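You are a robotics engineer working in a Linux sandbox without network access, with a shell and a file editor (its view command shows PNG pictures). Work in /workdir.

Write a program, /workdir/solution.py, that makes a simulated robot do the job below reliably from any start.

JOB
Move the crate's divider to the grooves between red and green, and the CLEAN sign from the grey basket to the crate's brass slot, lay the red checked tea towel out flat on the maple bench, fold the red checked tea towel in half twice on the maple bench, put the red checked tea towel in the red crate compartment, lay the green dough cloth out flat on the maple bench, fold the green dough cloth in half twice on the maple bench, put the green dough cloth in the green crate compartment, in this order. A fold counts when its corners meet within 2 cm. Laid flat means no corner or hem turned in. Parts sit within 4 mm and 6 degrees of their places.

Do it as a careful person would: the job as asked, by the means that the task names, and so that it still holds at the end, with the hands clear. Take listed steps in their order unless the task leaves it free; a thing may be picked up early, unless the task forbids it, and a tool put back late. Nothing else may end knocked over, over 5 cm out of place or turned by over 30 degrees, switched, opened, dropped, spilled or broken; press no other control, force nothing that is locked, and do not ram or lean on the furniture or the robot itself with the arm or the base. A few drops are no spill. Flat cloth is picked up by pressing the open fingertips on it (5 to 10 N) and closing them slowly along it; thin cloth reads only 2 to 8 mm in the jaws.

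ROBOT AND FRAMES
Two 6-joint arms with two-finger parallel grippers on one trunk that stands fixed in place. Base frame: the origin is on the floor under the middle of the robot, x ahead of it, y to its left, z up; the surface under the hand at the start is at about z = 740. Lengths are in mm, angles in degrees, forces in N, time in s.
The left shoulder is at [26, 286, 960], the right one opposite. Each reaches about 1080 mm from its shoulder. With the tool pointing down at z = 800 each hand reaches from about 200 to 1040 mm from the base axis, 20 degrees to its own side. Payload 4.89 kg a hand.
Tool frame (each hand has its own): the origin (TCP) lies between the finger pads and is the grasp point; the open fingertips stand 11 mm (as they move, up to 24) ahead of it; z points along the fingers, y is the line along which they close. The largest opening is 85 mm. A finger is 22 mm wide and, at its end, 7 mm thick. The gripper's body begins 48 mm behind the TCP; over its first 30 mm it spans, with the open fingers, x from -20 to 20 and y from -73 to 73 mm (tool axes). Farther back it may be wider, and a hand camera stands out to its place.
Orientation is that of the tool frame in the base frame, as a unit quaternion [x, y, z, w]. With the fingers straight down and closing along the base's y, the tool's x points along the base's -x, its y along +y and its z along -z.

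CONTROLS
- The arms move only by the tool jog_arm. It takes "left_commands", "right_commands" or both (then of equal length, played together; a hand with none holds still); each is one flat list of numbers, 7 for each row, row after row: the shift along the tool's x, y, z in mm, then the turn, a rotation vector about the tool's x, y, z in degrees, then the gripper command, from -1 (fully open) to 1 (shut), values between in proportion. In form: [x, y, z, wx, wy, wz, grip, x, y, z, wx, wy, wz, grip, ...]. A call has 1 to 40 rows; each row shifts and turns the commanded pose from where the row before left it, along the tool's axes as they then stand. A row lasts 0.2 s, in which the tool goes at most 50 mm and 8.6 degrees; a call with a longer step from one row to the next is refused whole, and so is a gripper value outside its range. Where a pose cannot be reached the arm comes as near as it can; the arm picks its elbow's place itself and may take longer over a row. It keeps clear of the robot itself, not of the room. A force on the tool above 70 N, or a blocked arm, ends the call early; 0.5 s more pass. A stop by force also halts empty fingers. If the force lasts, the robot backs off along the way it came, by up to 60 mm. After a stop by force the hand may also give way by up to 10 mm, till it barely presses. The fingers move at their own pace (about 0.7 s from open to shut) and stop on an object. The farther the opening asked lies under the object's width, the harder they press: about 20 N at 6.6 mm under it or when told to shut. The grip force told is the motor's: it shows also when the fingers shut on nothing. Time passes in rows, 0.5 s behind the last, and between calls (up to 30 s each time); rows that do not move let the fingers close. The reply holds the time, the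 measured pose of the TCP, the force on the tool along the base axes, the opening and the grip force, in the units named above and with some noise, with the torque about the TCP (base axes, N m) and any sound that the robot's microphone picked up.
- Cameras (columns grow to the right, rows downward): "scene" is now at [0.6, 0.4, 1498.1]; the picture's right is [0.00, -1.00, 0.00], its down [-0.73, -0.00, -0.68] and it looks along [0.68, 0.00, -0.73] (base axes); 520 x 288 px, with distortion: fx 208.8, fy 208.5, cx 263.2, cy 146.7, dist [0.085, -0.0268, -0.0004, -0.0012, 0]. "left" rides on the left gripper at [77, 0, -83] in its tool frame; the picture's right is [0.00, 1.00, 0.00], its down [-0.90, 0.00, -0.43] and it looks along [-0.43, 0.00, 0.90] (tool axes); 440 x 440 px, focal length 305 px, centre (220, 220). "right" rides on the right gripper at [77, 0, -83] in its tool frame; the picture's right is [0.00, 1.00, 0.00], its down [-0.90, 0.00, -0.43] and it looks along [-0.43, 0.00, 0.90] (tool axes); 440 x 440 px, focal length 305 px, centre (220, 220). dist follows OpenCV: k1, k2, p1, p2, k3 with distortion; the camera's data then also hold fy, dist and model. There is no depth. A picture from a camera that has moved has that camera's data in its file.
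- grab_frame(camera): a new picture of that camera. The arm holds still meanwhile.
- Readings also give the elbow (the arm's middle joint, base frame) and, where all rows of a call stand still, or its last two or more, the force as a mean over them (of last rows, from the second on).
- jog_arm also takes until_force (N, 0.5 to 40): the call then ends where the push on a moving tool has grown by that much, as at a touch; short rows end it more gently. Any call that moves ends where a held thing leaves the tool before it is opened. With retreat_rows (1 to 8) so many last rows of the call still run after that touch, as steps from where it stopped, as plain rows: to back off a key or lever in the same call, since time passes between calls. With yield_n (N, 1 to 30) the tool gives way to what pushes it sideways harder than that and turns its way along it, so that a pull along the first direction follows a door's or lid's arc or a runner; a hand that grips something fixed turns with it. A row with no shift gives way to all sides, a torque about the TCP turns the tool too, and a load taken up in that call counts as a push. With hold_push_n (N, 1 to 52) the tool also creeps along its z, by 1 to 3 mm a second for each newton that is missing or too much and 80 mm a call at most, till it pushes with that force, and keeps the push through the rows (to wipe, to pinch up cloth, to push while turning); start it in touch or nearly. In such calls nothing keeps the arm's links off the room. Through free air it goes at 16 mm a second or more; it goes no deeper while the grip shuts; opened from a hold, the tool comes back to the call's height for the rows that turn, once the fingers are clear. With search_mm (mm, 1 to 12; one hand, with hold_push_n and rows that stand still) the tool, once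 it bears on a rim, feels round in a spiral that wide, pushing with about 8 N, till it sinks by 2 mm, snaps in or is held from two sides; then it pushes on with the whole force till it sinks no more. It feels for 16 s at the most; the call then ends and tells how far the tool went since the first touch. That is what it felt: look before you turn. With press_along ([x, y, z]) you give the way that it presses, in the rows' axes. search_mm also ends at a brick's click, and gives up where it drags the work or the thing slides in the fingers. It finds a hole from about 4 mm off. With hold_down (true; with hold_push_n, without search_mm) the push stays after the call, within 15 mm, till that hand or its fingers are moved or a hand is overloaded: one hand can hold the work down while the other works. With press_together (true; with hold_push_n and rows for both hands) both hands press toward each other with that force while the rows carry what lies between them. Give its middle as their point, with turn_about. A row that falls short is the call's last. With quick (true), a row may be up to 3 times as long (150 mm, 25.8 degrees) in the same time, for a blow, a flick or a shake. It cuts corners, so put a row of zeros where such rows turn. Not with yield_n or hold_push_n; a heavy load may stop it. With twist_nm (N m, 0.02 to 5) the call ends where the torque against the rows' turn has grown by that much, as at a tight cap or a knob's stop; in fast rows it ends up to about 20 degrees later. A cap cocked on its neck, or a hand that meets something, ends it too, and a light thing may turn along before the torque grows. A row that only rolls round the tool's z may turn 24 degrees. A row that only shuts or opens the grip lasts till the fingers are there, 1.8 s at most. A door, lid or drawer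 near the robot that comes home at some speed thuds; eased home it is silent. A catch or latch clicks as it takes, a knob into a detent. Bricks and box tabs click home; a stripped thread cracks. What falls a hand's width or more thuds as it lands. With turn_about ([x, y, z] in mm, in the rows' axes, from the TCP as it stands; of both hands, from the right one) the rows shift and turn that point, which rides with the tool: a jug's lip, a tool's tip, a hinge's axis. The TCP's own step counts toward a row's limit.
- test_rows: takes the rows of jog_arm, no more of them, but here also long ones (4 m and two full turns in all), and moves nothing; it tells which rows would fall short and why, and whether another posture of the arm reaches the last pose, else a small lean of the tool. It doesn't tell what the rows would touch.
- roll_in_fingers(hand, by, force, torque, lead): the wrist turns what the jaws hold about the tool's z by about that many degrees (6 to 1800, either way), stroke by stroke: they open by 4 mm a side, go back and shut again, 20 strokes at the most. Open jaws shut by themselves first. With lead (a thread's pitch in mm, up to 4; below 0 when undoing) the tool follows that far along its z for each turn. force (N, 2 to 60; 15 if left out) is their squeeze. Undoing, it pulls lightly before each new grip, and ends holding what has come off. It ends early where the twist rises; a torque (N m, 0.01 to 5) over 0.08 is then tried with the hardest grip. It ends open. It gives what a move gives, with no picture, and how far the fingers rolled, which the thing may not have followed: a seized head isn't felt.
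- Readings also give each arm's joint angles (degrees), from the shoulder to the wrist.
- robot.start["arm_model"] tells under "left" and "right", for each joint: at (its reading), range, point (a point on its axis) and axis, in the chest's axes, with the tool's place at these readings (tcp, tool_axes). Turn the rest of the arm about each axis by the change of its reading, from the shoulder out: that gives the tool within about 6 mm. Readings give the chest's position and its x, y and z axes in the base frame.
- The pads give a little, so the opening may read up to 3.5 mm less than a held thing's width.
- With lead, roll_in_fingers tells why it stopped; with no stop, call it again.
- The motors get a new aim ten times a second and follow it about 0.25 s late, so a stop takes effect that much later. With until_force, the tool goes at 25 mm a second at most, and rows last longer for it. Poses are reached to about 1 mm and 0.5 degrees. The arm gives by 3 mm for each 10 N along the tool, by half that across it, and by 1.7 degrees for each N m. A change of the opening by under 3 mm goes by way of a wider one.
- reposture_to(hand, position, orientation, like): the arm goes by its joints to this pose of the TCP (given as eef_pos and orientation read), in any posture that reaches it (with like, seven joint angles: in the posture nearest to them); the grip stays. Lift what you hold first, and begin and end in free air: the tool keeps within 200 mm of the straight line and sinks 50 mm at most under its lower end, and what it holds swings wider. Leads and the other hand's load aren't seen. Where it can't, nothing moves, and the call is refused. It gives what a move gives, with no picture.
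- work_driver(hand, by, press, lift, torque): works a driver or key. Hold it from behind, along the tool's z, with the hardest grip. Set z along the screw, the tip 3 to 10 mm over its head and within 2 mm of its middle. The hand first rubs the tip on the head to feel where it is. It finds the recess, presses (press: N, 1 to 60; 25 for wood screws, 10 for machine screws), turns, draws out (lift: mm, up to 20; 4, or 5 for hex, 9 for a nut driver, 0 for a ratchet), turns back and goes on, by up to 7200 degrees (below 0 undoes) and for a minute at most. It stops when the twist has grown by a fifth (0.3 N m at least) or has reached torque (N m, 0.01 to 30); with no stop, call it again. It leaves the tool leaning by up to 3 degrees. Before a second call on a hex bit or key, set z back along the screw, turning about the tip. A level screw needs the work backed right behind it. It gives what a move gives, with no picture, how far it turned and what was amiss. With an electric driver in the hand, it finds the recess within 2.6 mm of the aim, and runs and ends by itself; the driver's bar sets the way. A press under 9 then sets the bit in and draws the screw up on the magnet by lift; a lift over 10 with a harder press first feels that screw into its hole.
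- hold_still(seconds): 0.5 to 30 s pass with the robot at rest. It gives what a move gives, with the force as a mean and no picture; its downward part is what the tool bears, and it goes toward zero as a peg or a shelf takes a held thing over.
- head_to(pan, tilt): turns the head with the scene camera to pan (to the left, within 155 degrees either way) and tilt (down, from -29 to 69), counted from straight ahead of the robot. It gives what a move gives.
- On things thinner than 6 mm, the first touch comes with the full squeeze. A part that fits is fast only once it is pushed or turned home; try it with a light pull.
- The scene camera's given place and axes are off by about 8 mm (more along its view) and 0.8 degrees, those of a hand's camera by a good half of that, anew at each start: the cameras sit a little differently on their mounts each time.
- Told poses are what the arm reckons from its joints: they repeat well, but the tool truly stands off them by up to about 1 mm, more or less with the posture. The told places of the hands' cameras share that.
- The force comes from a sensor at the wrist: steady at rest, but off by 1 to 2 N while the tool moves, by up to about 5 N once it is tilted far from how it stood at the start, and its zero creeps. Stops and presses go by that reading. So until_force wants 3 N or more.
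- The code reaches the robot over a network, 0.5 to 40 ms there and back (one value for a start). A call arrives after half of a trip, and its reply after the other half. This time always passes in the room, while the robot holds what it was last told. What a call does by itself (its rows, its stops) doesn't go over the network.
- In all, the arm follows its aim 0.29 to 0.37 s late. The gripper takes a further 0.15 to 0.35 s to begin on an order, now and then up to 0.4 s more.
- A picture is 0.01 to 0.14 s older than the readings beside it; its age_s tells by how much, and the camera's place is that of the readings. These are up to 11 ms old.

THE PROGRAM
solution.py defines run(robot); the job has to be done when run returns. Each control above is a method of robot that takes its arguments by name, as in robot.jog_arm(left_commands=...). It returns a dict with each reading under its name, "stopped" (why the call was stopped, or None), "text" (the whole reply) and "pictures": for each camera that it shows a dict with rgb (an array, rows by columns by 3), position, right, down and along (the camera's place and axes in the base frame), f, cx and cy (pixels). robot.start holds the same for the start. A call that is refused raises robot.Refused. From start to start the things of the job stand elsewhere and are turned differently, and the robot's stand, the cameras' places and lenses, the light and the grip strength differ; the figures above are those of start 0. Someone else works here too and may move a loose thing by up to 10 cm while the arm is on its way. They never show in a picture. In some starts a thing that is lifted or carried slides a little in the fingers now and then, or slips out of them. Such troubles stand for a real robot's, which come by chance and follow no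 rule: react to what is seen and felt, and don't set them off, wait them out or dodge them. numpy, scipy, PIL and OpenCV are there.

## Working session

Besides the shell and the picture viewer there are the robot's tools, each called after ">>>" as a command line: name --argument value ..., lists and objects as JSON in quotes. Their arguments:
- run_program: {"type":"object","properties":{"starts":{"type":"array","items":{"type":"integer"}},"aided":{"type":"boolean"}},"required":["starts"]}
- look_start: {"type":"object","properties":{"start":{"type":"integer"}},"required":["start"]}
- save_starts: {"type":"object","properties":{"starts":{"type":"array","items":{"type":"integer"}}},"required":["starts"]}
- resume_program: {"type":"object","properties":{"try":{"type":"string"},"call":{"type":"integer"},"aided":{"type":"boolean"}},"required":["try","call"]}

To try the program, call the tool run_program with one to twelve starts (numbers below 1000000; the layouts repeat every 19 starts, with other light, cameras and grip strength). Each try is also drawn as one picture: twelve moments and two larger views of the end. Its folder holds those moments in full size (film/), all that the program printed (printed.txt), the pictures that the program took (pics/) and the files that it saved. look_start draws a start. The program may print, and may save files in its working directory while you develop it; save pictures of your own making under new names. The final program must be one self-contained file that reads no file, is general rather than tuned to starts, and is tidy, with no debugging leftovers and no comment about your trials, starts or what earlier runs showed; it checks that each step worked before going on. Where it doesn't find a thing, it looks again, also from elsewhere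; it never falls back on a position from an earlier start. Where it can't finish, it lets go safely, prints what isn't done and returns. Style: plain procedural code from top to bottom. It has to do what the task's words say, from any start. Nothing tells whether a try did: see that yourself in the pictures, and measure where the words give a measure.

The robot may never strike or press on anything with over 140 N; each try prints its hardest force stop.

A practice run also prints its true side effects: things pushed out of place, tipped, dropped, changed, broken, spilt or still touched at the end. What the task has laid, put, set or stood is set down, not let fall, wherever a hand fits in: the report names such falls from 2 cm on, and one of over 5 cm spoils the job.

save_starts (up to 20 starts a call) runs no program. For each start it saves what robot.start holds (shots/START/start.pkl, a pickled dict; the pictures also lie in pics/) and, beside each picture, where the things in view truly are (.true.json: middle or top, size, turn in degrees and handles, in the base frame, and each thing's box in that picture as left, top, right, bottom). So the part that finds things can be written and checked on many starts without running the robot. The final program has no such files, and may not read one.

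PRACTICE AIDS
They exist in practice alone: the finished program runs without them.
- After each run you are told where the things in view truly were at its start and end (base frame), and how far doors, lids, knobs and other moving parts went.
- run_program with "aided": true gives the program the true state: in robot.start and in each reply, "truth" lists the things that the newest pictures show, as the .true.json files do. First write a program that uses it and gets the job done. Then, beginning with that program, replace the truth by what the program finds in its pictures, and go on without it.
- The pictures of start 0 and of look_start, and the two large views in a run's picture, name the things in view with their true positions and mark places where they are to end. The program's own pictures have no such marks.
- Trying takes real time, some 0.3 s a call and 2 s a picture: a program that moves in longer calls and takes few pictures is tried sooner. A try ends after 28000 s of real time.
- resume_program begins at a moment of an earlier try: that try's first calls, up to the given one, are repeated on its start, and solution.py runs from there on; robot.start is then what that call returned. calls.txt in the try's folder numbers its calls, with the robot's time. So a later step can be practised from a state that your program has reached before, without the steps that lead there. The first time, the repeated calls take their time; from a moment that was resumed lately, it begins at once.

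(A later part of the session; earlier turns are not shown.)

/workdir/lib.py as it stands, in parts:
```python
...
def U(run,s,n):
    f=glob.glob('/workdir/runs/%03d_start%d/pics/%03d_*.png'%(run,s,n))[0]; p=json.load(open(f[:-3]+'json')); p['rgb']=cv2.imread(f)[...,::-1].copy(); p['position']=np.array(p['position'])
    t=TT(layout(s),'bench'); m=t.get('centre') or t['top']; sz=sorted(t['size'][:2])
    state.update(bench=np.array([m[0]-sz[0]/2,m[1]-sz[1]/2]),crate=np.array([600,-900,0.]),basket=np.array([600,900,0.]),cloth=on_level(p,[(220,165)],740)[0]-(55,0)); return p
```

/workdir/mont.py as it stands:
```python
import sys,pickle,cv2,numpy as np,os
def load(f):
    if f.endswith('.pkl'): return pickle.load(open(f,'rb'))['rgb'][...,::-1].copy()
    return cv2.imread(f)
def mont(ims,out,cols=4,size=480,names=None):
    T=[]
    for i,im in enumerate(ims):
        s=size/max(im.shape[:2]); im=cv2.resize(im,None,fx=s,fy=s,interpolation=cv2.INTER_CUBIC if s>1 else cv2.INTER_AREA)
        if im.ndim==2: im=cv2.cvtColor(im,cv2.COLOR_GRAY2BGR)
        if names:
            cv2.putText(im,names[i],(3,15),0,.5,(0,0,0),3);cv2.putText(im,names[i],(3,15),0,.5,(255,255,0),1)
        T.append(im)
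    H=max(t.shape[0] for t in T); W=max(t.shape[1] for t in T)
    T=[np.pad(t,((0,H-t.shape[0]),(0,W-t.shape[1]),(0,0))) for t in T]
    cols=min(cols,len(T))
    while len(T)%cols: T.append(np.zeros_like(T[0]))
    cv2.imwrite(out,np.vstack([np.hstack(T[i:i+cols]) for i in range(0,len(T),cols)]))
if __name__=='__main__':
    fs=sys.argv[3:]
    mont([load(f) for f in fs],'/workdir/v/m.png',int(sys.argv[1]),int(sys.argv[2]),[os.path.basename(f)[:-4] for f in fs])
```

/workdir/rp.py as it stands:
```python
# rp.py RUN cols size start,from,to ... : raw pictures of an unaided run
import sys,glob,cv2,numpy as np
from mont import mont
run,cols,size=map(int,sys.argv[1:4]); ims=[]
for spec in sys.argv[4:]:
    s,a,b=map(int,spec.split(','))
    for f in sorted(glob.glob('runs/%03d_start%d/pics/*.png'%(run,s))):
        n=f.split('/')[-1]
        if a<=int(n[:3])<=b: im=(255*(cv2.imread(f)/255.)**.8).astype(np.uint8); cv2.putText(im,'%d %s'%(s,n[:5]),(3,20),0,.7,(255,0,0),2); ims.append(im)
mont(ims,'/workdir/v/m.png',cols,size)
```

>>> run_program --starts '[350,351,352,353,354,355,356,357,358,359,360,361]'

```text
start 350: the program ran to its end; ended at 992 s after 352 calls; force stops 0; side effects: none; picture: runs/065_start350/film.png
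truly, at the start (base frame, mm): linen crate middle [578.0, -307.0, 765.0], turned 105.0 degrees; crate divider middle [416.0, -349.0, 779.0], turned 105.0 degrees; clean sign middle [376.0, 369.0, 781.0], turned -93.0 degrees; red checked tea towel middle [657.0, 354.0, 759.0], its own corners [[762.0, 457.0, 746.0], [566.0, 470.0, 768.0], [581.0, 250.0, 747.0], [739.0, 243.0, 749.0]], 32% lying open; maple bench top [760.0, 90.0, 740.0], turned 90.0 degrees; red crate compartment top [482.0, -332.0, 746.0], turned 105.0 degrees; green dough cloth middle [486.0, 364.0, 758.0], its own corners [[567.0, 443.0, 766.0], [396.0, 464.0, 753.0], [388.0, 270.0, 745.0], [574.0, 264.0, 745.0]], 46% lying open; green crate compartment top [674.0, -282.0, 746.0], turned 105.0 degrees; grey wash basket middle [569.0, 359.0, 767.0], turned -93.0 degrees
truly, at the end (base frame, mm): linen crate middle [576.0, -309.0, 765.0], turned 104.0 degrees; crate divider middle [583.0, -306.0, 779.0], turned 104.0 degrees; clean sign middle [765.0, -261.0, 781.0], turned 104.0 degrees; red checked tea towel middle [495.0, -331.0, 751.0], its own corners [[586.0, -421.0, 749.0], [552.0, -408.0, 749.0], [578.0, -416.0, 748.0], [573.0, -418.0, 755.0]], 27% lying open; maple bench top [760.0, 90.0, 740.0], turned 90.0 degrees; red crate compartment top [481.0, -333.0, 746.0], turned 104.0 degrees; green dough cloth middle [673.0, -282.0, 752.0], its own corners [[747.0, -337.0, 752.0], [737.0, -338.0, 747.0], [742.0, -344.0, 749.0], [747.0, -340.0, 750.0]], 27% lying open; green crate compartment top [673.0, -284.0, 746.0], turned 104.0 degrees; grey wash basket middle [569.0, 358.0, 767.0], turned -93.0 degrees

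start 351: the program ran to its end; ended at 791 s after 307 calls; force stops 0; side effects: none; picture: runs/065_start351/film.png
truly, at the start (base frame, mm): linen crate middle [706.0, -254.0, 765.0], turned 87.0 degrees; crate divider middle [538.0, -246.0, 779.0], turned 87.0 degrees; clean sign middle [490.0, 505.0, 781.0], turned -95.0 degrees; red checked tea towel middle [770.0, 482.0, 759.0], its own corners [[877.0, 582.0, 746.0], [682.0, 600.0, 768.0], [691.0, 380.0, 747.0], [848.0, 369.0, 749.0]], 32% lying open; maple bench top [860.0, 190.0, 740.0], turned 90.0 degrees; red crate compartment top [607.0, -249.0, 746.0], turned 87.0 degrees; green dough cloth middle [598.0, 497.0, 758.0], its own corners [[682.0, 573.0, 766.0], [512.0, 599.0, 753.0], [498.0, 405.0, 745.0], [684.0, 394.0, 745.0]], 46% lying open; green crate compartment top [805.0, -258.0, 746.0], turned 87.0 degrees; grey wash basket middle [682.0, 489.0, 767.0], turned -95.0 degrees
truly, at the end (base frame, mm): linen crate middle [704.0, -256.0, 765.0], turned 87.0 degrees; crate divider middle [711.0, -255.0, 779.0], turned 87.0 degrees; clean sign middle [899.0, -266.0, 781.0], turned 87.0 degrees; red checked tea towel middle [614.0, -249.0, 750.0], its own corners [[676.0, -363.0, 754.0], [664.0, -360.0, 748.0], [664.0, -358.0, 747.0], [669.0, -349.0, 755.0]], 27% lying open; maple bench top [860.0, 190.0, 740.0], turned 90.0 degrees; red crate compartment top [606.0, -251.0, 746.0], turned 87.0 degrees; green dough cloth middle [805.0, -260.0, 751.0], its own corners [[858.0, -337.0, 756.0], [866.0, -324.0, 747.0], [867.0, -328.0, 749.0], [865.0, -332.0, 750.0]], 27% lying open; green crate compartment top [804.0, -261.0, 746.0], turned 87.0 degrees

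start 352: the program ran to its end; ended at 559 s after 240 calls; force stops 0; side effects: none; picture: runs/065_start352/film.png
truly, at the start (base frame, mm): linen crate middle [685.0, -289.0, 765.0], turned 82.0 degrees; crate divider middle [519.0, -266.0, 779.0], turned 82.0 degrees; clean sign middle [431.0, 454.0, 781.0], turned -96.0 degrees; red checked tea towel middle [710.0, 423.0, 759.0], its own corners [[820.0, 520.0, 746.0], [626.0, 544.0, 768.0], [628.0, 323.0, 747.0], [785.0, 307.0, 749.0]], 32% lying open; maple bench top [810.0, 140.0, 740.0], turned 90.0 degrees; red crate compartment top [587.0, -275.0, 746.0], turned 82.0 degrees; green dough cloth middle [539.0, 443.0, 758.0], its own corners [[623.0, 516.0, 769.0], [456.0, 548.0, 753.0], [437.0, 355.0, 745.0], [622.0, 337.0, 745.0]], 47% lying open; green crate compartment top [783.0, -303.0, 746.0], turned 82.0 degrees; grey wash basket middle [623.0, 433.0, 767.0], turned -96.0 degrees
truly, at the end (base frame, mm): linen crate middle [685.0, -292.0, 765.0], turned 82.0 degrees; crate divider middle [692.0, -291.0, 779.0], turned 82.0 degrees; clean sign middle [877.0, -320.0, 781.0], turned 82.0 degrees; red checked tea towel middle [606.0, -278.0, 751.0], its own corners [[652.0, -394.0, 747.0], [646.0, -387.0, 757.0], [646.0, -392.0, 756.0], [650.0, -396.0, 750.0]], 27% lying open; maple bench top [810.0, 140.0, 740.0], turned 90.0 degrees; red crate compartment top [587.0, -278.0, 746.0], turned 82.0 degrees; green dough cloth middle [783.0, -307.0, 751.0], its own corners [[830.0, -389.0, 758.0], [832.0, -382.0, 747.0], [831.0, -385.0, 748.0], [835.0, -382.0, 748.0]], 27% lying open; green crate compartment top [783.0, -306.0, 746.0], turned 82.0 degrees; grey wash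 basket middle [623.0, 432.0, 767.0], turned -96.0 degrees

start 353: the program ran to its end; ended at 778 s after 316 calls; force stops 0; side effects: none; picture: runs/065_start353/film.png
truly, at the start (base frame, mm): linen crate middle [943.0, -299.0, 765.0], turned -144.0 degrees; crate divider middle [1042.0, -434.0, 779.0], turned -144.0 degrees; clean sign middle [434.0, 453.0, 781.0], turned -100.0 degrees; red checked tea towel middle [710.0, 403.0, 759.0], its own corners [[827.0, 493.0, 746.0], [634.0, 530.0, 768.0], [622.0, 309.0, 747.0], [777.0, 283.0, 749.0]], 33% lying open; maple bench top [810.0, 90.0, 740.0], turned 90.0 degrees; red crate compartment top [1001.0, -379.0, 746.0], turned -144.0 degrees; green dough cloth middle [541.0, 435.0, 758.0], its own corners [[632.0, 502.0, 766.0], [465.0, 545.0, 753.0], [433.0, 353.0, 745.0], [616.0, 324.0, 745.0]], 46% lying open; green crate compartment top [884.0, -219.0, 746.0], turned -144.0 degrees; grey wash basket middle [623.0, 419.0, 767.0], turned -100.0 degrees
truly, at the end (base frame, mm): linen crate middle [941.0, -298.0, 765.0], turned -143.0 degrees; crate divider middle [936.0, -293.0, 779.0], turned -143.0 degrees; clean sign middle [825.0, -141.0, 781.0], turned -143.0 degrees; red checked tea towel middle [1003.0, -381.0, 751.0], its own corners [[956.0, -501.0, 750.0], [945.0, -490.0, 749.0], [950.0, -486.0, 747.0], [959.0, -490.0, 753.0]], 27% lying open; maple bench top [810.0, 90.0, 740.0], turned 90.0 degrees; red crate compartment top [1000.0, -377.0, 746.0], turned -143.0 degrees; green dough cloth middle [890.0, -229.0, 752.0], its own corners [[868.0, -320.0, 751.0], [868.0, -318.0, 747.0], [866.0, -319.0, 748.0], [872.0, -316.0, 750.0]], 27% lying open; green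 crate compartment top [882.0, -218.0, 746.0], turned -143.0 degrees; grey wash basket middle [623.0, 419.0, 767.0], turned -100.0 degrees
truly, parts that move: second window handle turns from 0 (shut) to 90 (open) degrees: 0 at the start, 0 to 0 on the way, 0 at the end

start 354: the program ran to its end; ended at 694 s after 299 calls; force stops 0; side effects: none; picture: runs/065_start354/film.png
truly, at the start (base frame, mm): linen crate middle [649.0, -293.0, 765.0], turned 174.0 degrees; crate divider middle [631.0, -459.0, 779.0], turned 174.0 degrees; clean sign middle [339.0, 385.0, 781.0], turned -89.0 degrees; red checked tea towel middle [620.0, 389.0, 759.0], its own corners [[717.0, 498.0, 746.0], [522.0, 498.0, 768.0], [551.0, 280.0, 747.0], [709.0, 283.0, 749.0]], 32% lying open; maple bench top [710.0, 90.0, 740.0], turned 90.0 degrees; red crate compartment top [639.0, -391.0, 746.0], turned 174.0 degrees; green dough cloth middle [448.0, 388.0, 758.0], its own corners [[524.0, 471.0, 767.0], [353.0, 481.0, 753.0], [357.0, 287.0, 745.0], [543.0, 293.0, 745.0]], 46% lying open; green crate compartment top [659.0, -194.0, 746.0], turned 174.0 degrees; grey wash basket middle [532.0, 388.0, 767.0], turned -89.0 degrees
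truly, at the end (base frame, mm): linen crate middle [648.0, -296.0, 765.0], turned 172.0 degrees; crate divider middle [648.0, -290.0, 779.0], turned 172.0 degrees; clean sign middle [675.0, -103.0, 781.0], turned -8.0 degrees; red checked tea towel middle [635.0, -381.0, 750.0], its own corners [[753.0, -330.0, 750.0], [751.0, -342.0, 750.0], [746.0, -343.0, 747.0], [744.0, -335.0, 756.0]], 27% lying open; maple bench top [710.0, 90.0, 740.0], turned 90.0 degrees; red crate compartment top [635.0, -394.0, 746.0], turned 172.0 degrees; green dough cloth middle [660.0, -194.0, 751.0], its own corners [[733.0, -145.0, 754.0], [725.0, -146.0, 747.0], [737.0, -141.0, 748.0], [743.0, -138.0, 749.0]], 29% lying open; green crate compartment top [662.0, -197.0, 746.0], turned 172.0 degrees; grey wash basket middle [532.0, 387.0, 767.0], turned -90.0 degrees

start 355: the program ran to its end; ended at 584 s after 248 calls; force stops 0; side effects: none; picture: runs/065_start355/film.png
truly, at the start (base frame, mm): linen crate middle [796.0, -393.0, 765.0], turned -151.0 degrees; crate divider middle [877.0, -540.0, 779.0], turned -151.0 degrees; clean sign middle [440.0, 290.0, 781.0], turned -79.0 degrees; red checked tea towel middle [716.0, 342.0, 759.0], its own corners [[793.0, 467.0, 746.0], [601.0, 433.0, 768.0], [667.0, 223.0, 747.0], [822.0, 254.0, 749.0]], 32% lying open; maple bench top [810.0, -10.0, 740.0], turned 90.0 degrees; red crate compartment top [844.0, -480.0, 746.0], turned -151.0 degrees; green dough cloth middle [547.0, 312.0, 758.0], its own corners [[607.0, 407.0, 767.0], [437.0, 387.0, 753.0], [475.0, 197.0, 745.0], [657.0, 234.0, 745.0]], 46% lying open; green crate compartment top [748.0, -306.0, 746.0], turned -151.0 degrees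; grey wash basket middle [629.0, 326.0, 767.0], turned -79.0 degrees
truly, at the end (base frame, mm): linen crate middle [798.0, -395.0, 765.0], turned -150.0 degrees; crate divider middle [794.0, -390.0, 779.0], turned -150.0 degrees; clean sign middle [700.0, -227.0, 781.0], turned -150.0 degrees; red checked tea towel middle [847.0, -484.0, 751.0], its own corners [[788.0, -593.0, 747.0], [789.0, -585.0, 755.0], [787.0, -590.0, 753.0], [788.0, -593.0, 750.0]], 27% lying open; maple bench top [810.0, -10.0, 740.0], turned 90.0 degrees; red crate compartment top [847.0, -480.0, 746.0], turned -150.0 degrees; green dough cloth middle [756.0, -319.0, 752.0], its own corners [[719.0, -403.0, 755.0], [724.0, -397.0, 747.0], [717.0, -403.0, 748.0], [717.0, -408.0, 750.0]], 28% lying open; green crate compartment top [748.0, -309.0, 746.0], turned -150.0 degrees; grey wash basket middle [631.0, 326.0, 767.0], turned -80.0 degrees

start 356: the program ran to its end; ended at 559 s after 248 calls; force stops 0; side effects: none; picture: runs/065_start356/film.png
truly, at the start (base frame, mm): linen crate middle [710.0, -444.0, 765.0], turned 124.0 degrees; crate divider middle [572.0, -538.0, 779.0], turned 124.0 degrees; clean sign middle [434.0, 292.0, 781.0], turned -84.0 degrees; red checked tea towel middle [714.0, 320.0, 759.0], its own corners [[801.0, 438.0, 746.0], [606.0, 421.0, 768.0], [654.0, 205.0, 747.0], [811.0, 223.0, 749.0]], 33% lying open; maple bench top [810.0, -10.0, 740.0], turned 90.0 degrees; red crate compartment top [629.0, -499.0, 746.0], turned 124.0 degrees; green dough cloth middle [542.0, 304.0, 758.0], its own corners [[610.0, 394.0, 767.0], [439.0, 389.0, 753.0], [460.0, 196.0, 745.0], [645.0, 218.0, 745.0]], 46% lying open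; green crate compartment top [792.0, -388.0, 746.0], turned 124.0 degrees; grey wash basket middle [626.0, 311.0, 767.0], turned -84.0 degrees
truly, at the end (base frame, mm): linen crate middle [689.0, -450.0, 765.0], turned 120.0 degrees; crate divider middle [694.0, -446.0, 779.0], turned 120.0 degrees; clean sign middle [858.0, -353.0, 781.0], turned 120.0 degrees; red checked tea towel middle [618.0, -492.0, 751.0], its own corners [[726.0, -552.0, 748.0], [721.0, -551.0, 754.0], [725.0, -552.0, 752.0], [725.0, -551.0, 751.0]], 26% lying open; maple bench top [810.0, -10.0, 740.0], turned 90.0 degrees; red crate compartment top [604.0, -499.0, 746.0], turned 120.0 degrees; green dough cloth middle [776.0, -400.0, 751.0], its own corners [[864.0, -434.0, 755.0], [862.0, -433.0, 747.0], [862.0, -434.0, 749.0], [861.0, -427.0, 750.0]], 28% lying open; green crate compartment top [775.0, -400.0, 746.0], turned 120.0 degrees; grey wash basket middle [625.0, 311.0, 767.0], turned -84.0 degrees

start 357: the program ran to its end; ended at 400 s after 214 calls; force stops 0; side effects: none; picture: runs/065_start357/film.png
truly, at the start (base frame, mm): linen crate middle [879.0, -377.0, 765.0], turned 10.0 degrees; crate divider middle [850.0, -212.0, 779.0], turned 10.0 degrees; clean sign middle [531.0, 363.0, 781.0], turned -86.0 degrees; red checked tea towel middle [812.0, 384.0, 759.0], its own corners [[902.0, 500.0, 746.0], [707.0, 487.0, 768.0], [750.0, 271.0, 747.0], [907.0, 284.0, 749.0]], 32% lying open; maple bench top [910.0, 90.0, 740.0], turned 90.0 degrees; red crate compartment top [862.0, -280.0, 746.0], turned 10.0 degrees; green dough cloth middle [640.0, 372.0, 758.0], its own corners [[711.0, 460.0, 767.0], [539.0, 460.0, 753.0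], [556.0, 266.0, 745.0], [741.0, 284.0, 745.0]], 46% lying open; green crate compartment top [896.0, -475.0, 746.0], turned 10.0 degrees; grey wash basket middle [724.0, 378.0, 767.0], turned -86.0 degrees
truly, at the end (base frame, mm): linen crate middle [712.0, -466.0, 765.0], turned 83.0 degrees; crate divider middle [719.0, -473.0, 801.0], turned 82.0 degrees; clean sign middle [531.0, 363.0, 781.0], turned -86.0 degrees; red checked tea towel middle [812.0, 384.0, 759.0], its own corners [[902.0, 500.0, 746.0], [707.0, 487.0, 768.0], [750.0, 271.0, 747.0], [907.0, 284.0, 749.0]], 32% lying open; maple bench top [910.0, 90.0, 740.0], turned 90.0 degrees; red crate compartment top [615.0, -453.0, 746.0], turned 83.0 degrees; green dough cloth middle [640.0, 372.0, 758.0], its own corners [[711.0, 460.0, 767.0], [539.0, 460.0, 753.0], [556.0, 266.0, 745.0], [741.0, 284.0, 745.0]], 46% lying open; green crate compartment top [811.0, -479.0, 746.0], turned 83.0 degrees
Stopped, since the divider does not go into the grooves. Not done: moving the divider, moving the CLEAN sign, folding and stowing the tea towel, folding and stowing the dough cloth, sliding the crate and the basket back.

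start 358: the program ran to its end; ended at 541 s after 239 calls; force stops 0; side effects: none; picture: runs/065_start358/film.png
truly, at the start (base frame, mm): linen crate middle [502.0, -292.0, 765.0], turned -90.0 degrees; crate divider middle [670.0, -292.0, 779.0], turned -90.0 degrees; clean sign middle [331.0, 221.0, 781.0], turned -84.0 degrees; red checked tea towel middle [610.0, 250.0, 759.0], its own corners [[698.0, 368.0, 746.0], [502.0, 350.0, 768.0], [551.0, 135.0, 747.0], [708.0, 153.0, 749.0]], 32% lying open; maple bench top [710.0, -10.0, 740.0], turned 90.0 degrees; red crate compartment top [601.0, -292.0, 746.0], turned -90.0 degrees; green dough cloth middle [439.0, 233.0, 758.0], its own corners [[508.0, 323.0, 767.0], [336.0, 318.0, 753.0], [358.0, 125.0, 745.0], [542.0, 147.0, 745.0]], 47% lying open; green crate compartment top [403.0, -292.0, 746.0], turned -90.0 degrees; grey wash basket middle [523.0, 241.0, 767.0], turned -84.0 degrees
truly, at the end (base frame, mm): linen crate middle [503.0, -292.0, 765.0], turned -90.0 degrees; crate divider middle [496.0, -293.0, 779.0], turned -90.0 degrees; clean sign middle [308.0, -293.0, 781.0], turned -90.0 degrees; red checked tea towel middle [606.0, -287.0, 751.0], its own corners [[667.0, -389.0, 747.0], [667.0, -387.0, 755.0], [674.0, -395.0, 750.0], [667.0, -393.0, 749.0]], 27% lying open; maple bench top [710.0, -10.0, 740.0], turned 90.0 degrees; red crate compartment top [601.0, -292.0, 746.0], turned -90.0 degrees; green dough cloth middle [416.0, -294.0, 752.0], its own corners [[468.0, -372.0, 753.0], [464.0, -366.0, 747.0], [466.0, -370.0, 749.0], [470.0, -370.0, 749.0]], 27% lying open; green crate compartment top [403.0, -292.0, 746.0], turned -90.0 degrees;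 grey wash basket middle [524.0, 241.0, 767.0], turned -85.0 degrees

start 359: the program ran to its end; ended at 575 s after 239 calls; force stops 0; side effects: none; picture: runs/065_start359/film.png
truly, at the start (base frame, mm): linen crate middle [724.0, -281.0, 765.0], turned 57.0 degrees; crate divider middle [583.0, -190.0, 779.0], turned 57.0 degrees; clean sign middle [426.0, 359.0, 781.0], turned -93.0 degrees; red checked tea towel middle [707.0, 343.0, 759.0], its own corners [[812.0, 446.0, 746.0], [617.0, 459.0, 768.0], [630.0, 239.0, 747.0], [788.0, 232.0, 749.0]], 32% lying open; maple bench top [810.0, 90.0, 740.0], turned 90.0 degrees; red crate compartment top [641.0, -227.0, 746.0], turned 57.0 degrees; green dough cloth middle [535.0, 354.0, 758.0], its own corners [[617.0, 432.0, 766.0], [447.0, 454.0, 753.0], [438.0, 260.0, 745.0], [623.0, 253.0, 745.0]], 46% lying open; green crate compartment top [808.0, -335.0, 746.0], turned 57.0 degrees; grey wash basket middle [619.0, 348.0, 767.0], turned -93.0 degrees
truly, at the end (base frame, mm): linen crate middle [724.0, -283.0, 765.0], turned 58.0 degrees; crate divider middle [731.0, -285.0, 779.0], turned 58.0 degrees; clean sign middle [889.0, -387.0, 781.0], turned 58.0 degrees; red checked tea towel middle [652.0, -236.0, 751.0], its own corners [[649.0, -365.0, 750.0], [639.0, -358.0, 748.0], [641.0, -352.0, 747.0], [647.0, -355.0, 755.0]], 27% lying open; maple bench top [810.0, 90.0, 740.0], turned 90.0 degrees; red crate compartment top [641.0, -230.0, 746.0], turned 58.0 degrees; green dough cloth middle [811.0, -334.0, 752.0], its own corners [[825.0, -425.0, 755.0], [817.0, -417.0, 747.0], [819.0, -428.0, 749.0], [826.0, -430.0, 748.0]], 28% lying open; green crate compartment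 top [808.0, -336.0, 746.0], turned 58.0 degrees; grey wash basket middle [618.0, 339.0, 767.0], turned -90.0 degrees

start 360: the program ran to its end; ended at 524 s after 237 calls; force stops 0; side effects: none; picture: runs/065_start360/film.png
truly, at the start (base frame, mm): linen crate middle [765.0, -359.0, 765.0], turned -51.0 degrees; crate divider middle [896.0, -255.0, 779.0], turned -51.0 degrees; clean sign middle [488.0, 286.0, 781.0], turned -88.0 degrees; red checked tea towel middle [770.0, 296.0, 759.0], its own corners [[864.0, 408.0, 746.0], [669.0, 403.0, 768.0], [703.0, 185.0, 747.0], [860.0, 192.0, 749.0]], 32% lying open; maple bench top [860.0, 40.0, 740.0], turned 90.0 degrees; red crate compartment top [842.0, -298.0, 746.0], turned -51.0 degrees; green dough cloth middle [598.0, 291.0, 758.0], its own corners [[672.0, 376.0, 766.0], [500.0, 383.0, 753.0], [509.0, 189.0, 745.0], [694.0, 198.0, 745.0]], 46% lying open; green crate compartment top [688.0, -421.0, 746.0], turned -51.0 degrees; grey wash basket middle [681.0, 293.0, 767.0], turned -88.0 degrees
truly, at the end (base frame, mm): linen crate middle [762.0, -361.0, 765.0], turned -53.0 degrees; crate divider middle [757.0, -366.0, 779.0], turned -53.0 degrees; clean sign middle [607.0, -480.0, 781.0], turned -53.0 degrees; red checked tea towel middle [844.0, -291.0, 751.0], its own corners [[958.0, -344.0, 747.0], [951.0, -339.0, 753.0], [956.0, -342.0, 750.0], [957.0, -344.0, 749.0]], 26% lying open; maple bench top [860.0, 40.0, 740.0], turned 90.0 degrees; red crate compartment top [840.0, -301.0, 746.0], turned -53.0 degrees; green dough cloth middle [693.0, -413.0, 752.0], its own corners [[784.0, -441.0, 755.0], [779.0, -436.0, 747.0], [782.0, -440.0, 749.0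], [783.0, -436.0, 752.0]], 27% lying open; green crate compartment top [683.0, -422.0, 746.0], turned -53.0 degrees

start 361: the program ran to its end; ended at 613 s after 256 calls; force stops 0; side effects: none; picture: runs/065_start361/film.png
truly, at the start (base frame, mm): linen crate middle [734.0, -473.0, 765.0], turned 109.0 degrees; crate divider middle [576.0, -529.0, 779.0], turned 109.0 degrees; clean sign middle [436.0, 290.0, 781.0], turned -86.0 degrees; red checked tea towel middle [717.0, 308.0, 759.0], its own corners [[808.0, 423.0, 746.0], [613.0, 412.0, 768.0], [653.0, 195.0, 747.0], [811.0, 207.0, 749.0]], 32% lying open; maple bench top [810.0, -10.0, 740.0], turned 90.0 degrees; red crate compartment top [641.0, -506.0, 746.0], turned 109.0 degrees; green dough cloth middle [545.0, 298.0, 758.0], its own corners [[617.0, 385.0, 767.0], [445.0, 386.0, 753.0], [459.0, 193.0, 745.0], [645.0, 208.0, 745.0]], 45% lying open; green crate compartment top [828.0, -440.0, 746.0], turned 109.0 degrees; grey wash basket middle [629.0, 302.0, 767.0], turned -86.0 degrees
truly, at the end (base frame, mm): linen crate middle [729.0, -475.0, 765.0], turned 108.0 degrees; crate divider middle [735.0, -472.0, 779.0], turned 108.0 degrees; clean sign middle [914.0, -413.0, 781.0], turned 108.0 degrees; red checked tea towel middle [642.0, -505.0, 750.0], its own corners [[740.0, -583.0, 761.0], [720.0, -583.0, 755.0], [727.0, -587.0, 748.0], [733.0, -577.0, 761.0]], 27% lying open; maple bench top [810.0, -10.0, 740.0], turned 90.0 degrees; red crate compartment top [636.0, -506.0, 746.0], turned 108.0 degrees; green dough cloth middle [825.0, -442.0, 751.0], its own corners [[901.0, -493.0, 752.0], [903.0, -487.0, 747.0], [905.0, -492.0, 748.0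], [901.0, -485.0, 750.0]], 28% lying open; green crate compartment top [824.0, -444.0, 746.0], turned 108.0 degrees; grey wash basket middle [630.0, 301.0, 767.0], turned -87.0 degrees
```

```bash
cd /workdir; python3 rp.py 65 6 300 357,17,110 && echo ok; sed -n 28,75p runs/065_start357/calls.txt | tr '\n' ';' | sed 's/ s jog_arm//g; s/ s grab_frame/P/g'
```

```text
ok
28 42.2;29 43.6;30 43.6P;31 45.0;32 46.0;33 47.4;34 50.0;35 51.0;36 54.2;37 54.2P;38 55.9;39 55.9P;40 57.9;41 58.0P;42 60.8;43 60.8P;44 64.2;45 64.2P;46 68.1;47 70.5;48 71.7;49 72.9;50 74.1;51 77.3;52 77.3P;53 79.0;54 79.0P;55 81.0;56 81.0P;57 83.9;58 83.9P;59 87.3;60 87.3P;61 90.9;62 93.3;63 94.7;64 96.1;65 97.3;66 100.5;67 100.5P;68 102.2;69 102.2P;70 104.2;71 104.2P;72 106.3;73 108.2;74 110.0;75 111.8;
```

View /workdir/v/m.png

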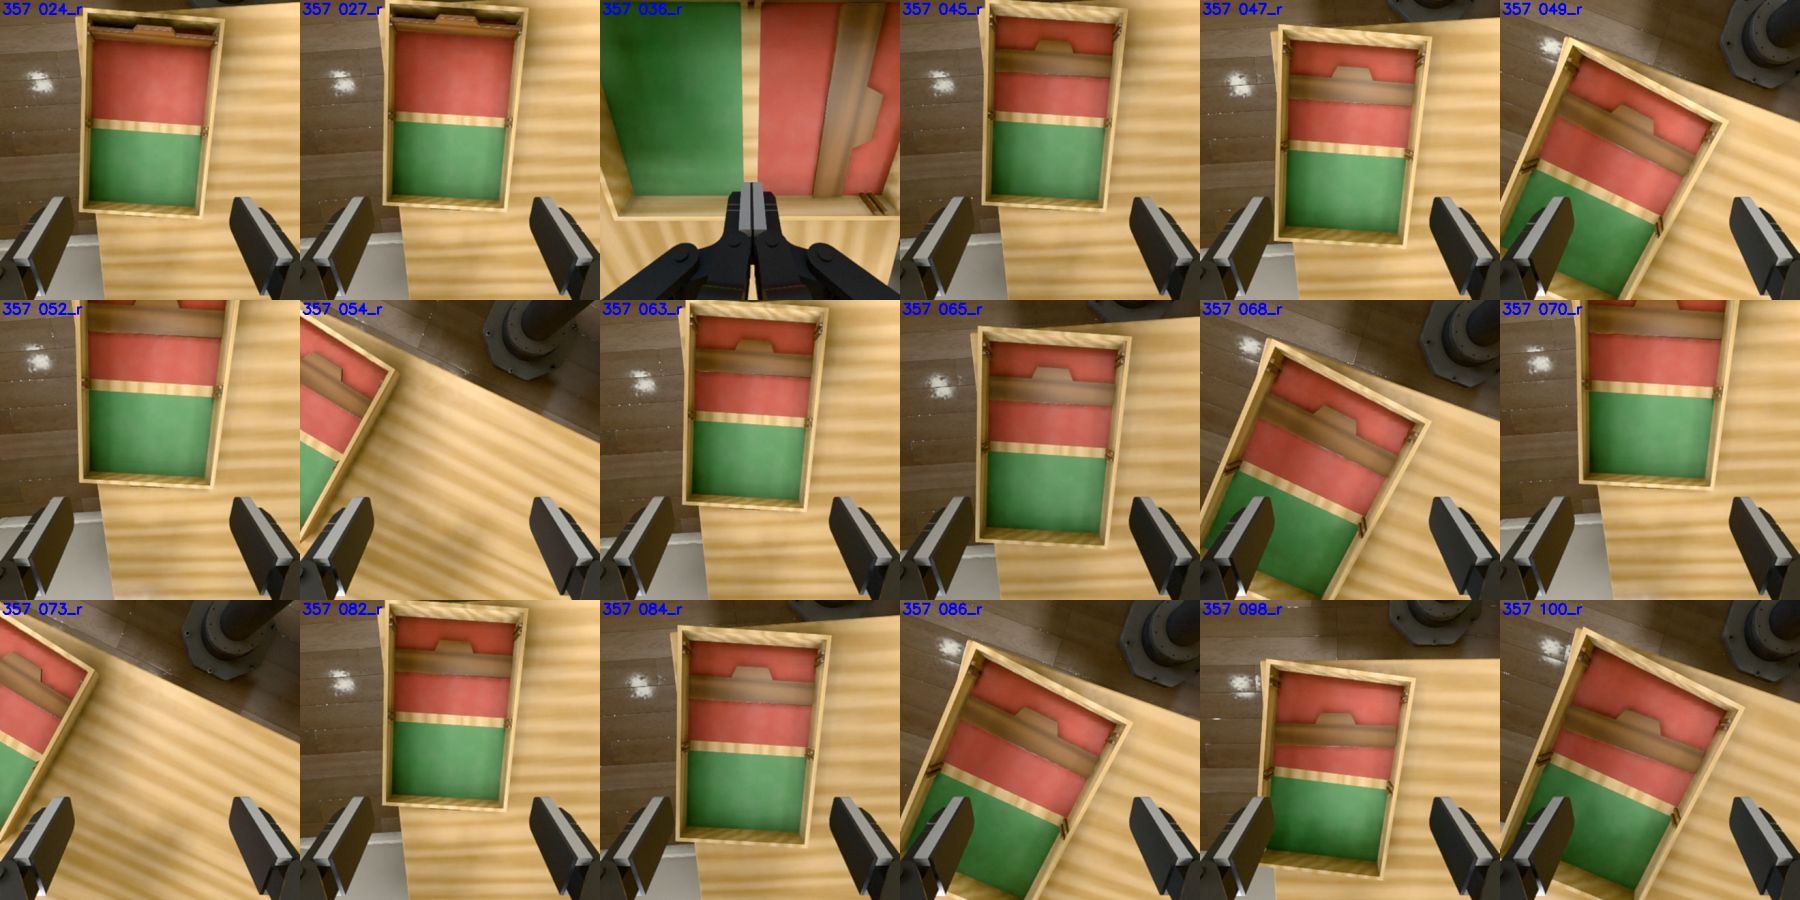

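```bash
cd /workdir && python3 rp.py 65 6 300 357,101,260 && echo ok; sed -n 84,214p runs/065_start357/calls.txt | tr '\n' ';' | sed 's/ s jog_arm//g; s/ s grab_frame/P/g'
```

```text
ok
84 129.3;85 131.2;86 134.3;87 136.9;88 138.1;89 144.7;90 146.6;91 148.0;92 152.0;93 152.0P;94 154.0;95 154.1P;96 157.4;97 159.2;98 163.8;99 168.2;100 172.6;101 175.4;102 176.8;103 178.0;104 178.8;105 184.1;106 186.1;107 187.6;108 189.2;109 190.4;110 194.0;111 198.4;112 200.8;113 202.2;114 204.0;115 207.0;116 208.7;117 210.8;118 210.9P;119 212.3;120 213.3;121 214.5;122 217.1;123 218.1;124 221.3;125 221.3P;126 223.0;127 223.0P;128 225.2;129 225.2P;130 227.4;131 229.2;132 231.0;133 234.2;134 236.6;135 236.7P;136 238.4;137 238.4P;138 241.8;139 243.6;140 248.4;141 249.6;142 254.6;143 256.2;144 257.4;145 261.0;146 261.0P;147 263.0;148 263.0P;149 266.2;150 268.0;151 273.0;152 277.4;153 281.2;154 283.8;155 285.2;156 286.4;157 287.2;158 291.9;159 293.9;160 295.3;161 296.5;162 297.7;163 301.3;164 305.5;165 307.9;166 309.3;167 311.1;168 313.7;169 315.5;170 316.9;171 318.3;172 321.1;173 322.2;174 324.5;175 324.5P;176 325.7;177 334.3;178 335.9;179 337.9;180 339.6;181 340.8;182 342.1;183 343.8;184 344.6;185 348.0;186 348.0P;187 349.6;188 349.6P;189 352.0;190 352.0P;191 355.5;192 355.5P;193 359.2;194 361.6;195 363.0;196 364.6;197 366.6;198 369.2;199 370.6;200 371.4;201 374.2;202 375.4;203 377.6;204 377.6P;205 378.9;206 387.5;207 389.1;208 391.1;209 392.7;210 393.9;211 395.1;212 396.7;213 397.5;214 400.5;
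```

View /workdir/v/m.png

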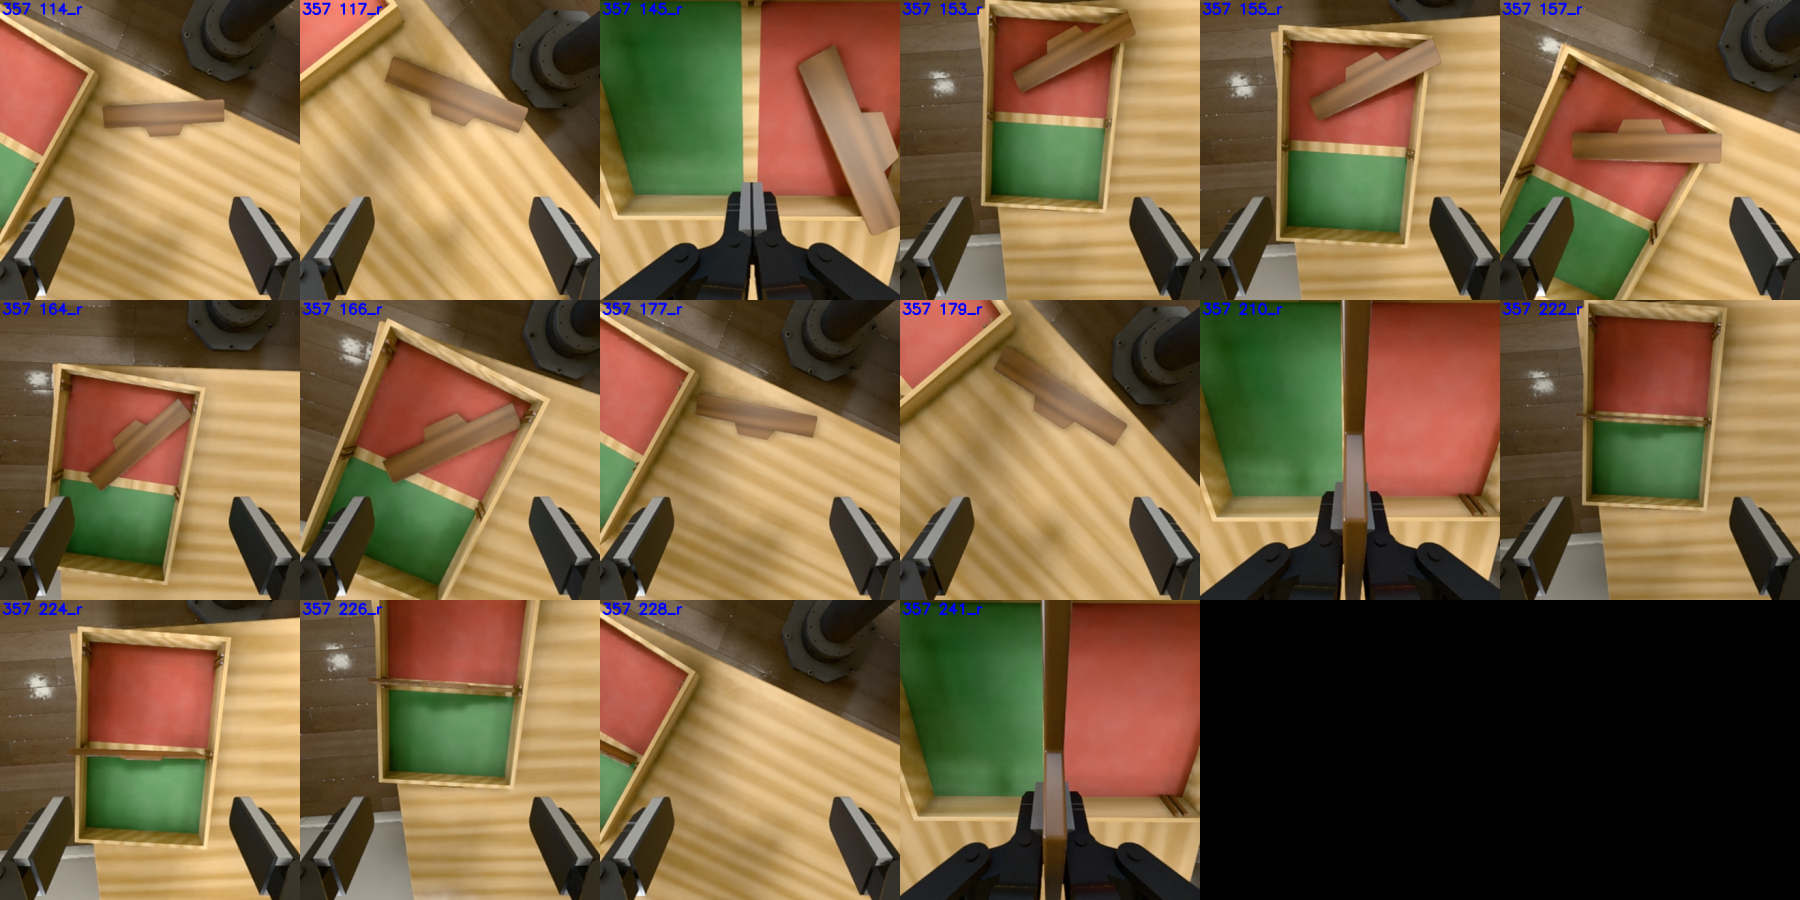

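```bash
cd /workdir && for s in 358 359 360; do ls runs/065_start$s/pics/0[2-4]*right.png | sed 's/.*\///' | tr '\n' ' '; echo; done; cat > /tmp/a.py <<'E'
exec(open('lib.py').read())
ims=[]
def crop(f):
    im=(255*(cv2.imread(f)/255.)**.7).astype(np.uint8); im=cv2.resize(im[120:440,160:280],None,fx=2,fy=2,interpolation=cv2.INTER_CUBIC); cv2.putText(im,f[14:17]+f[-14:-9],(2,16),0,.55,(255,255,255),2)
    for r in range(150,440,50): cv2.putText(im,'-%d'%r,(190,(r-120)*2+4),0,.45,(255,255,0),1)
    return im
fs=['runs/065_start357/pics/210_right.png','runs/065_start357/pics/241_right.png']
for s in (350,351,352,358,359,360):
    for f in sorted(glob.glob('runs/065_start%d/pics/0[2-5]*right.json'%s)):
        if json.load(open(f))['position'][2]<1020: fs.append(f[:-4]+'png'); break
cv2.imwrite('v/m.png',np.hstack([crop(f) for f in fs]))
E
python3 /tmp/a.py
```

```text
025_right.png 027_right.png 035_right.png 
025_right.png 028_right.png 036_right.png 
024_right.png 027_right.png 035_right.png 
```

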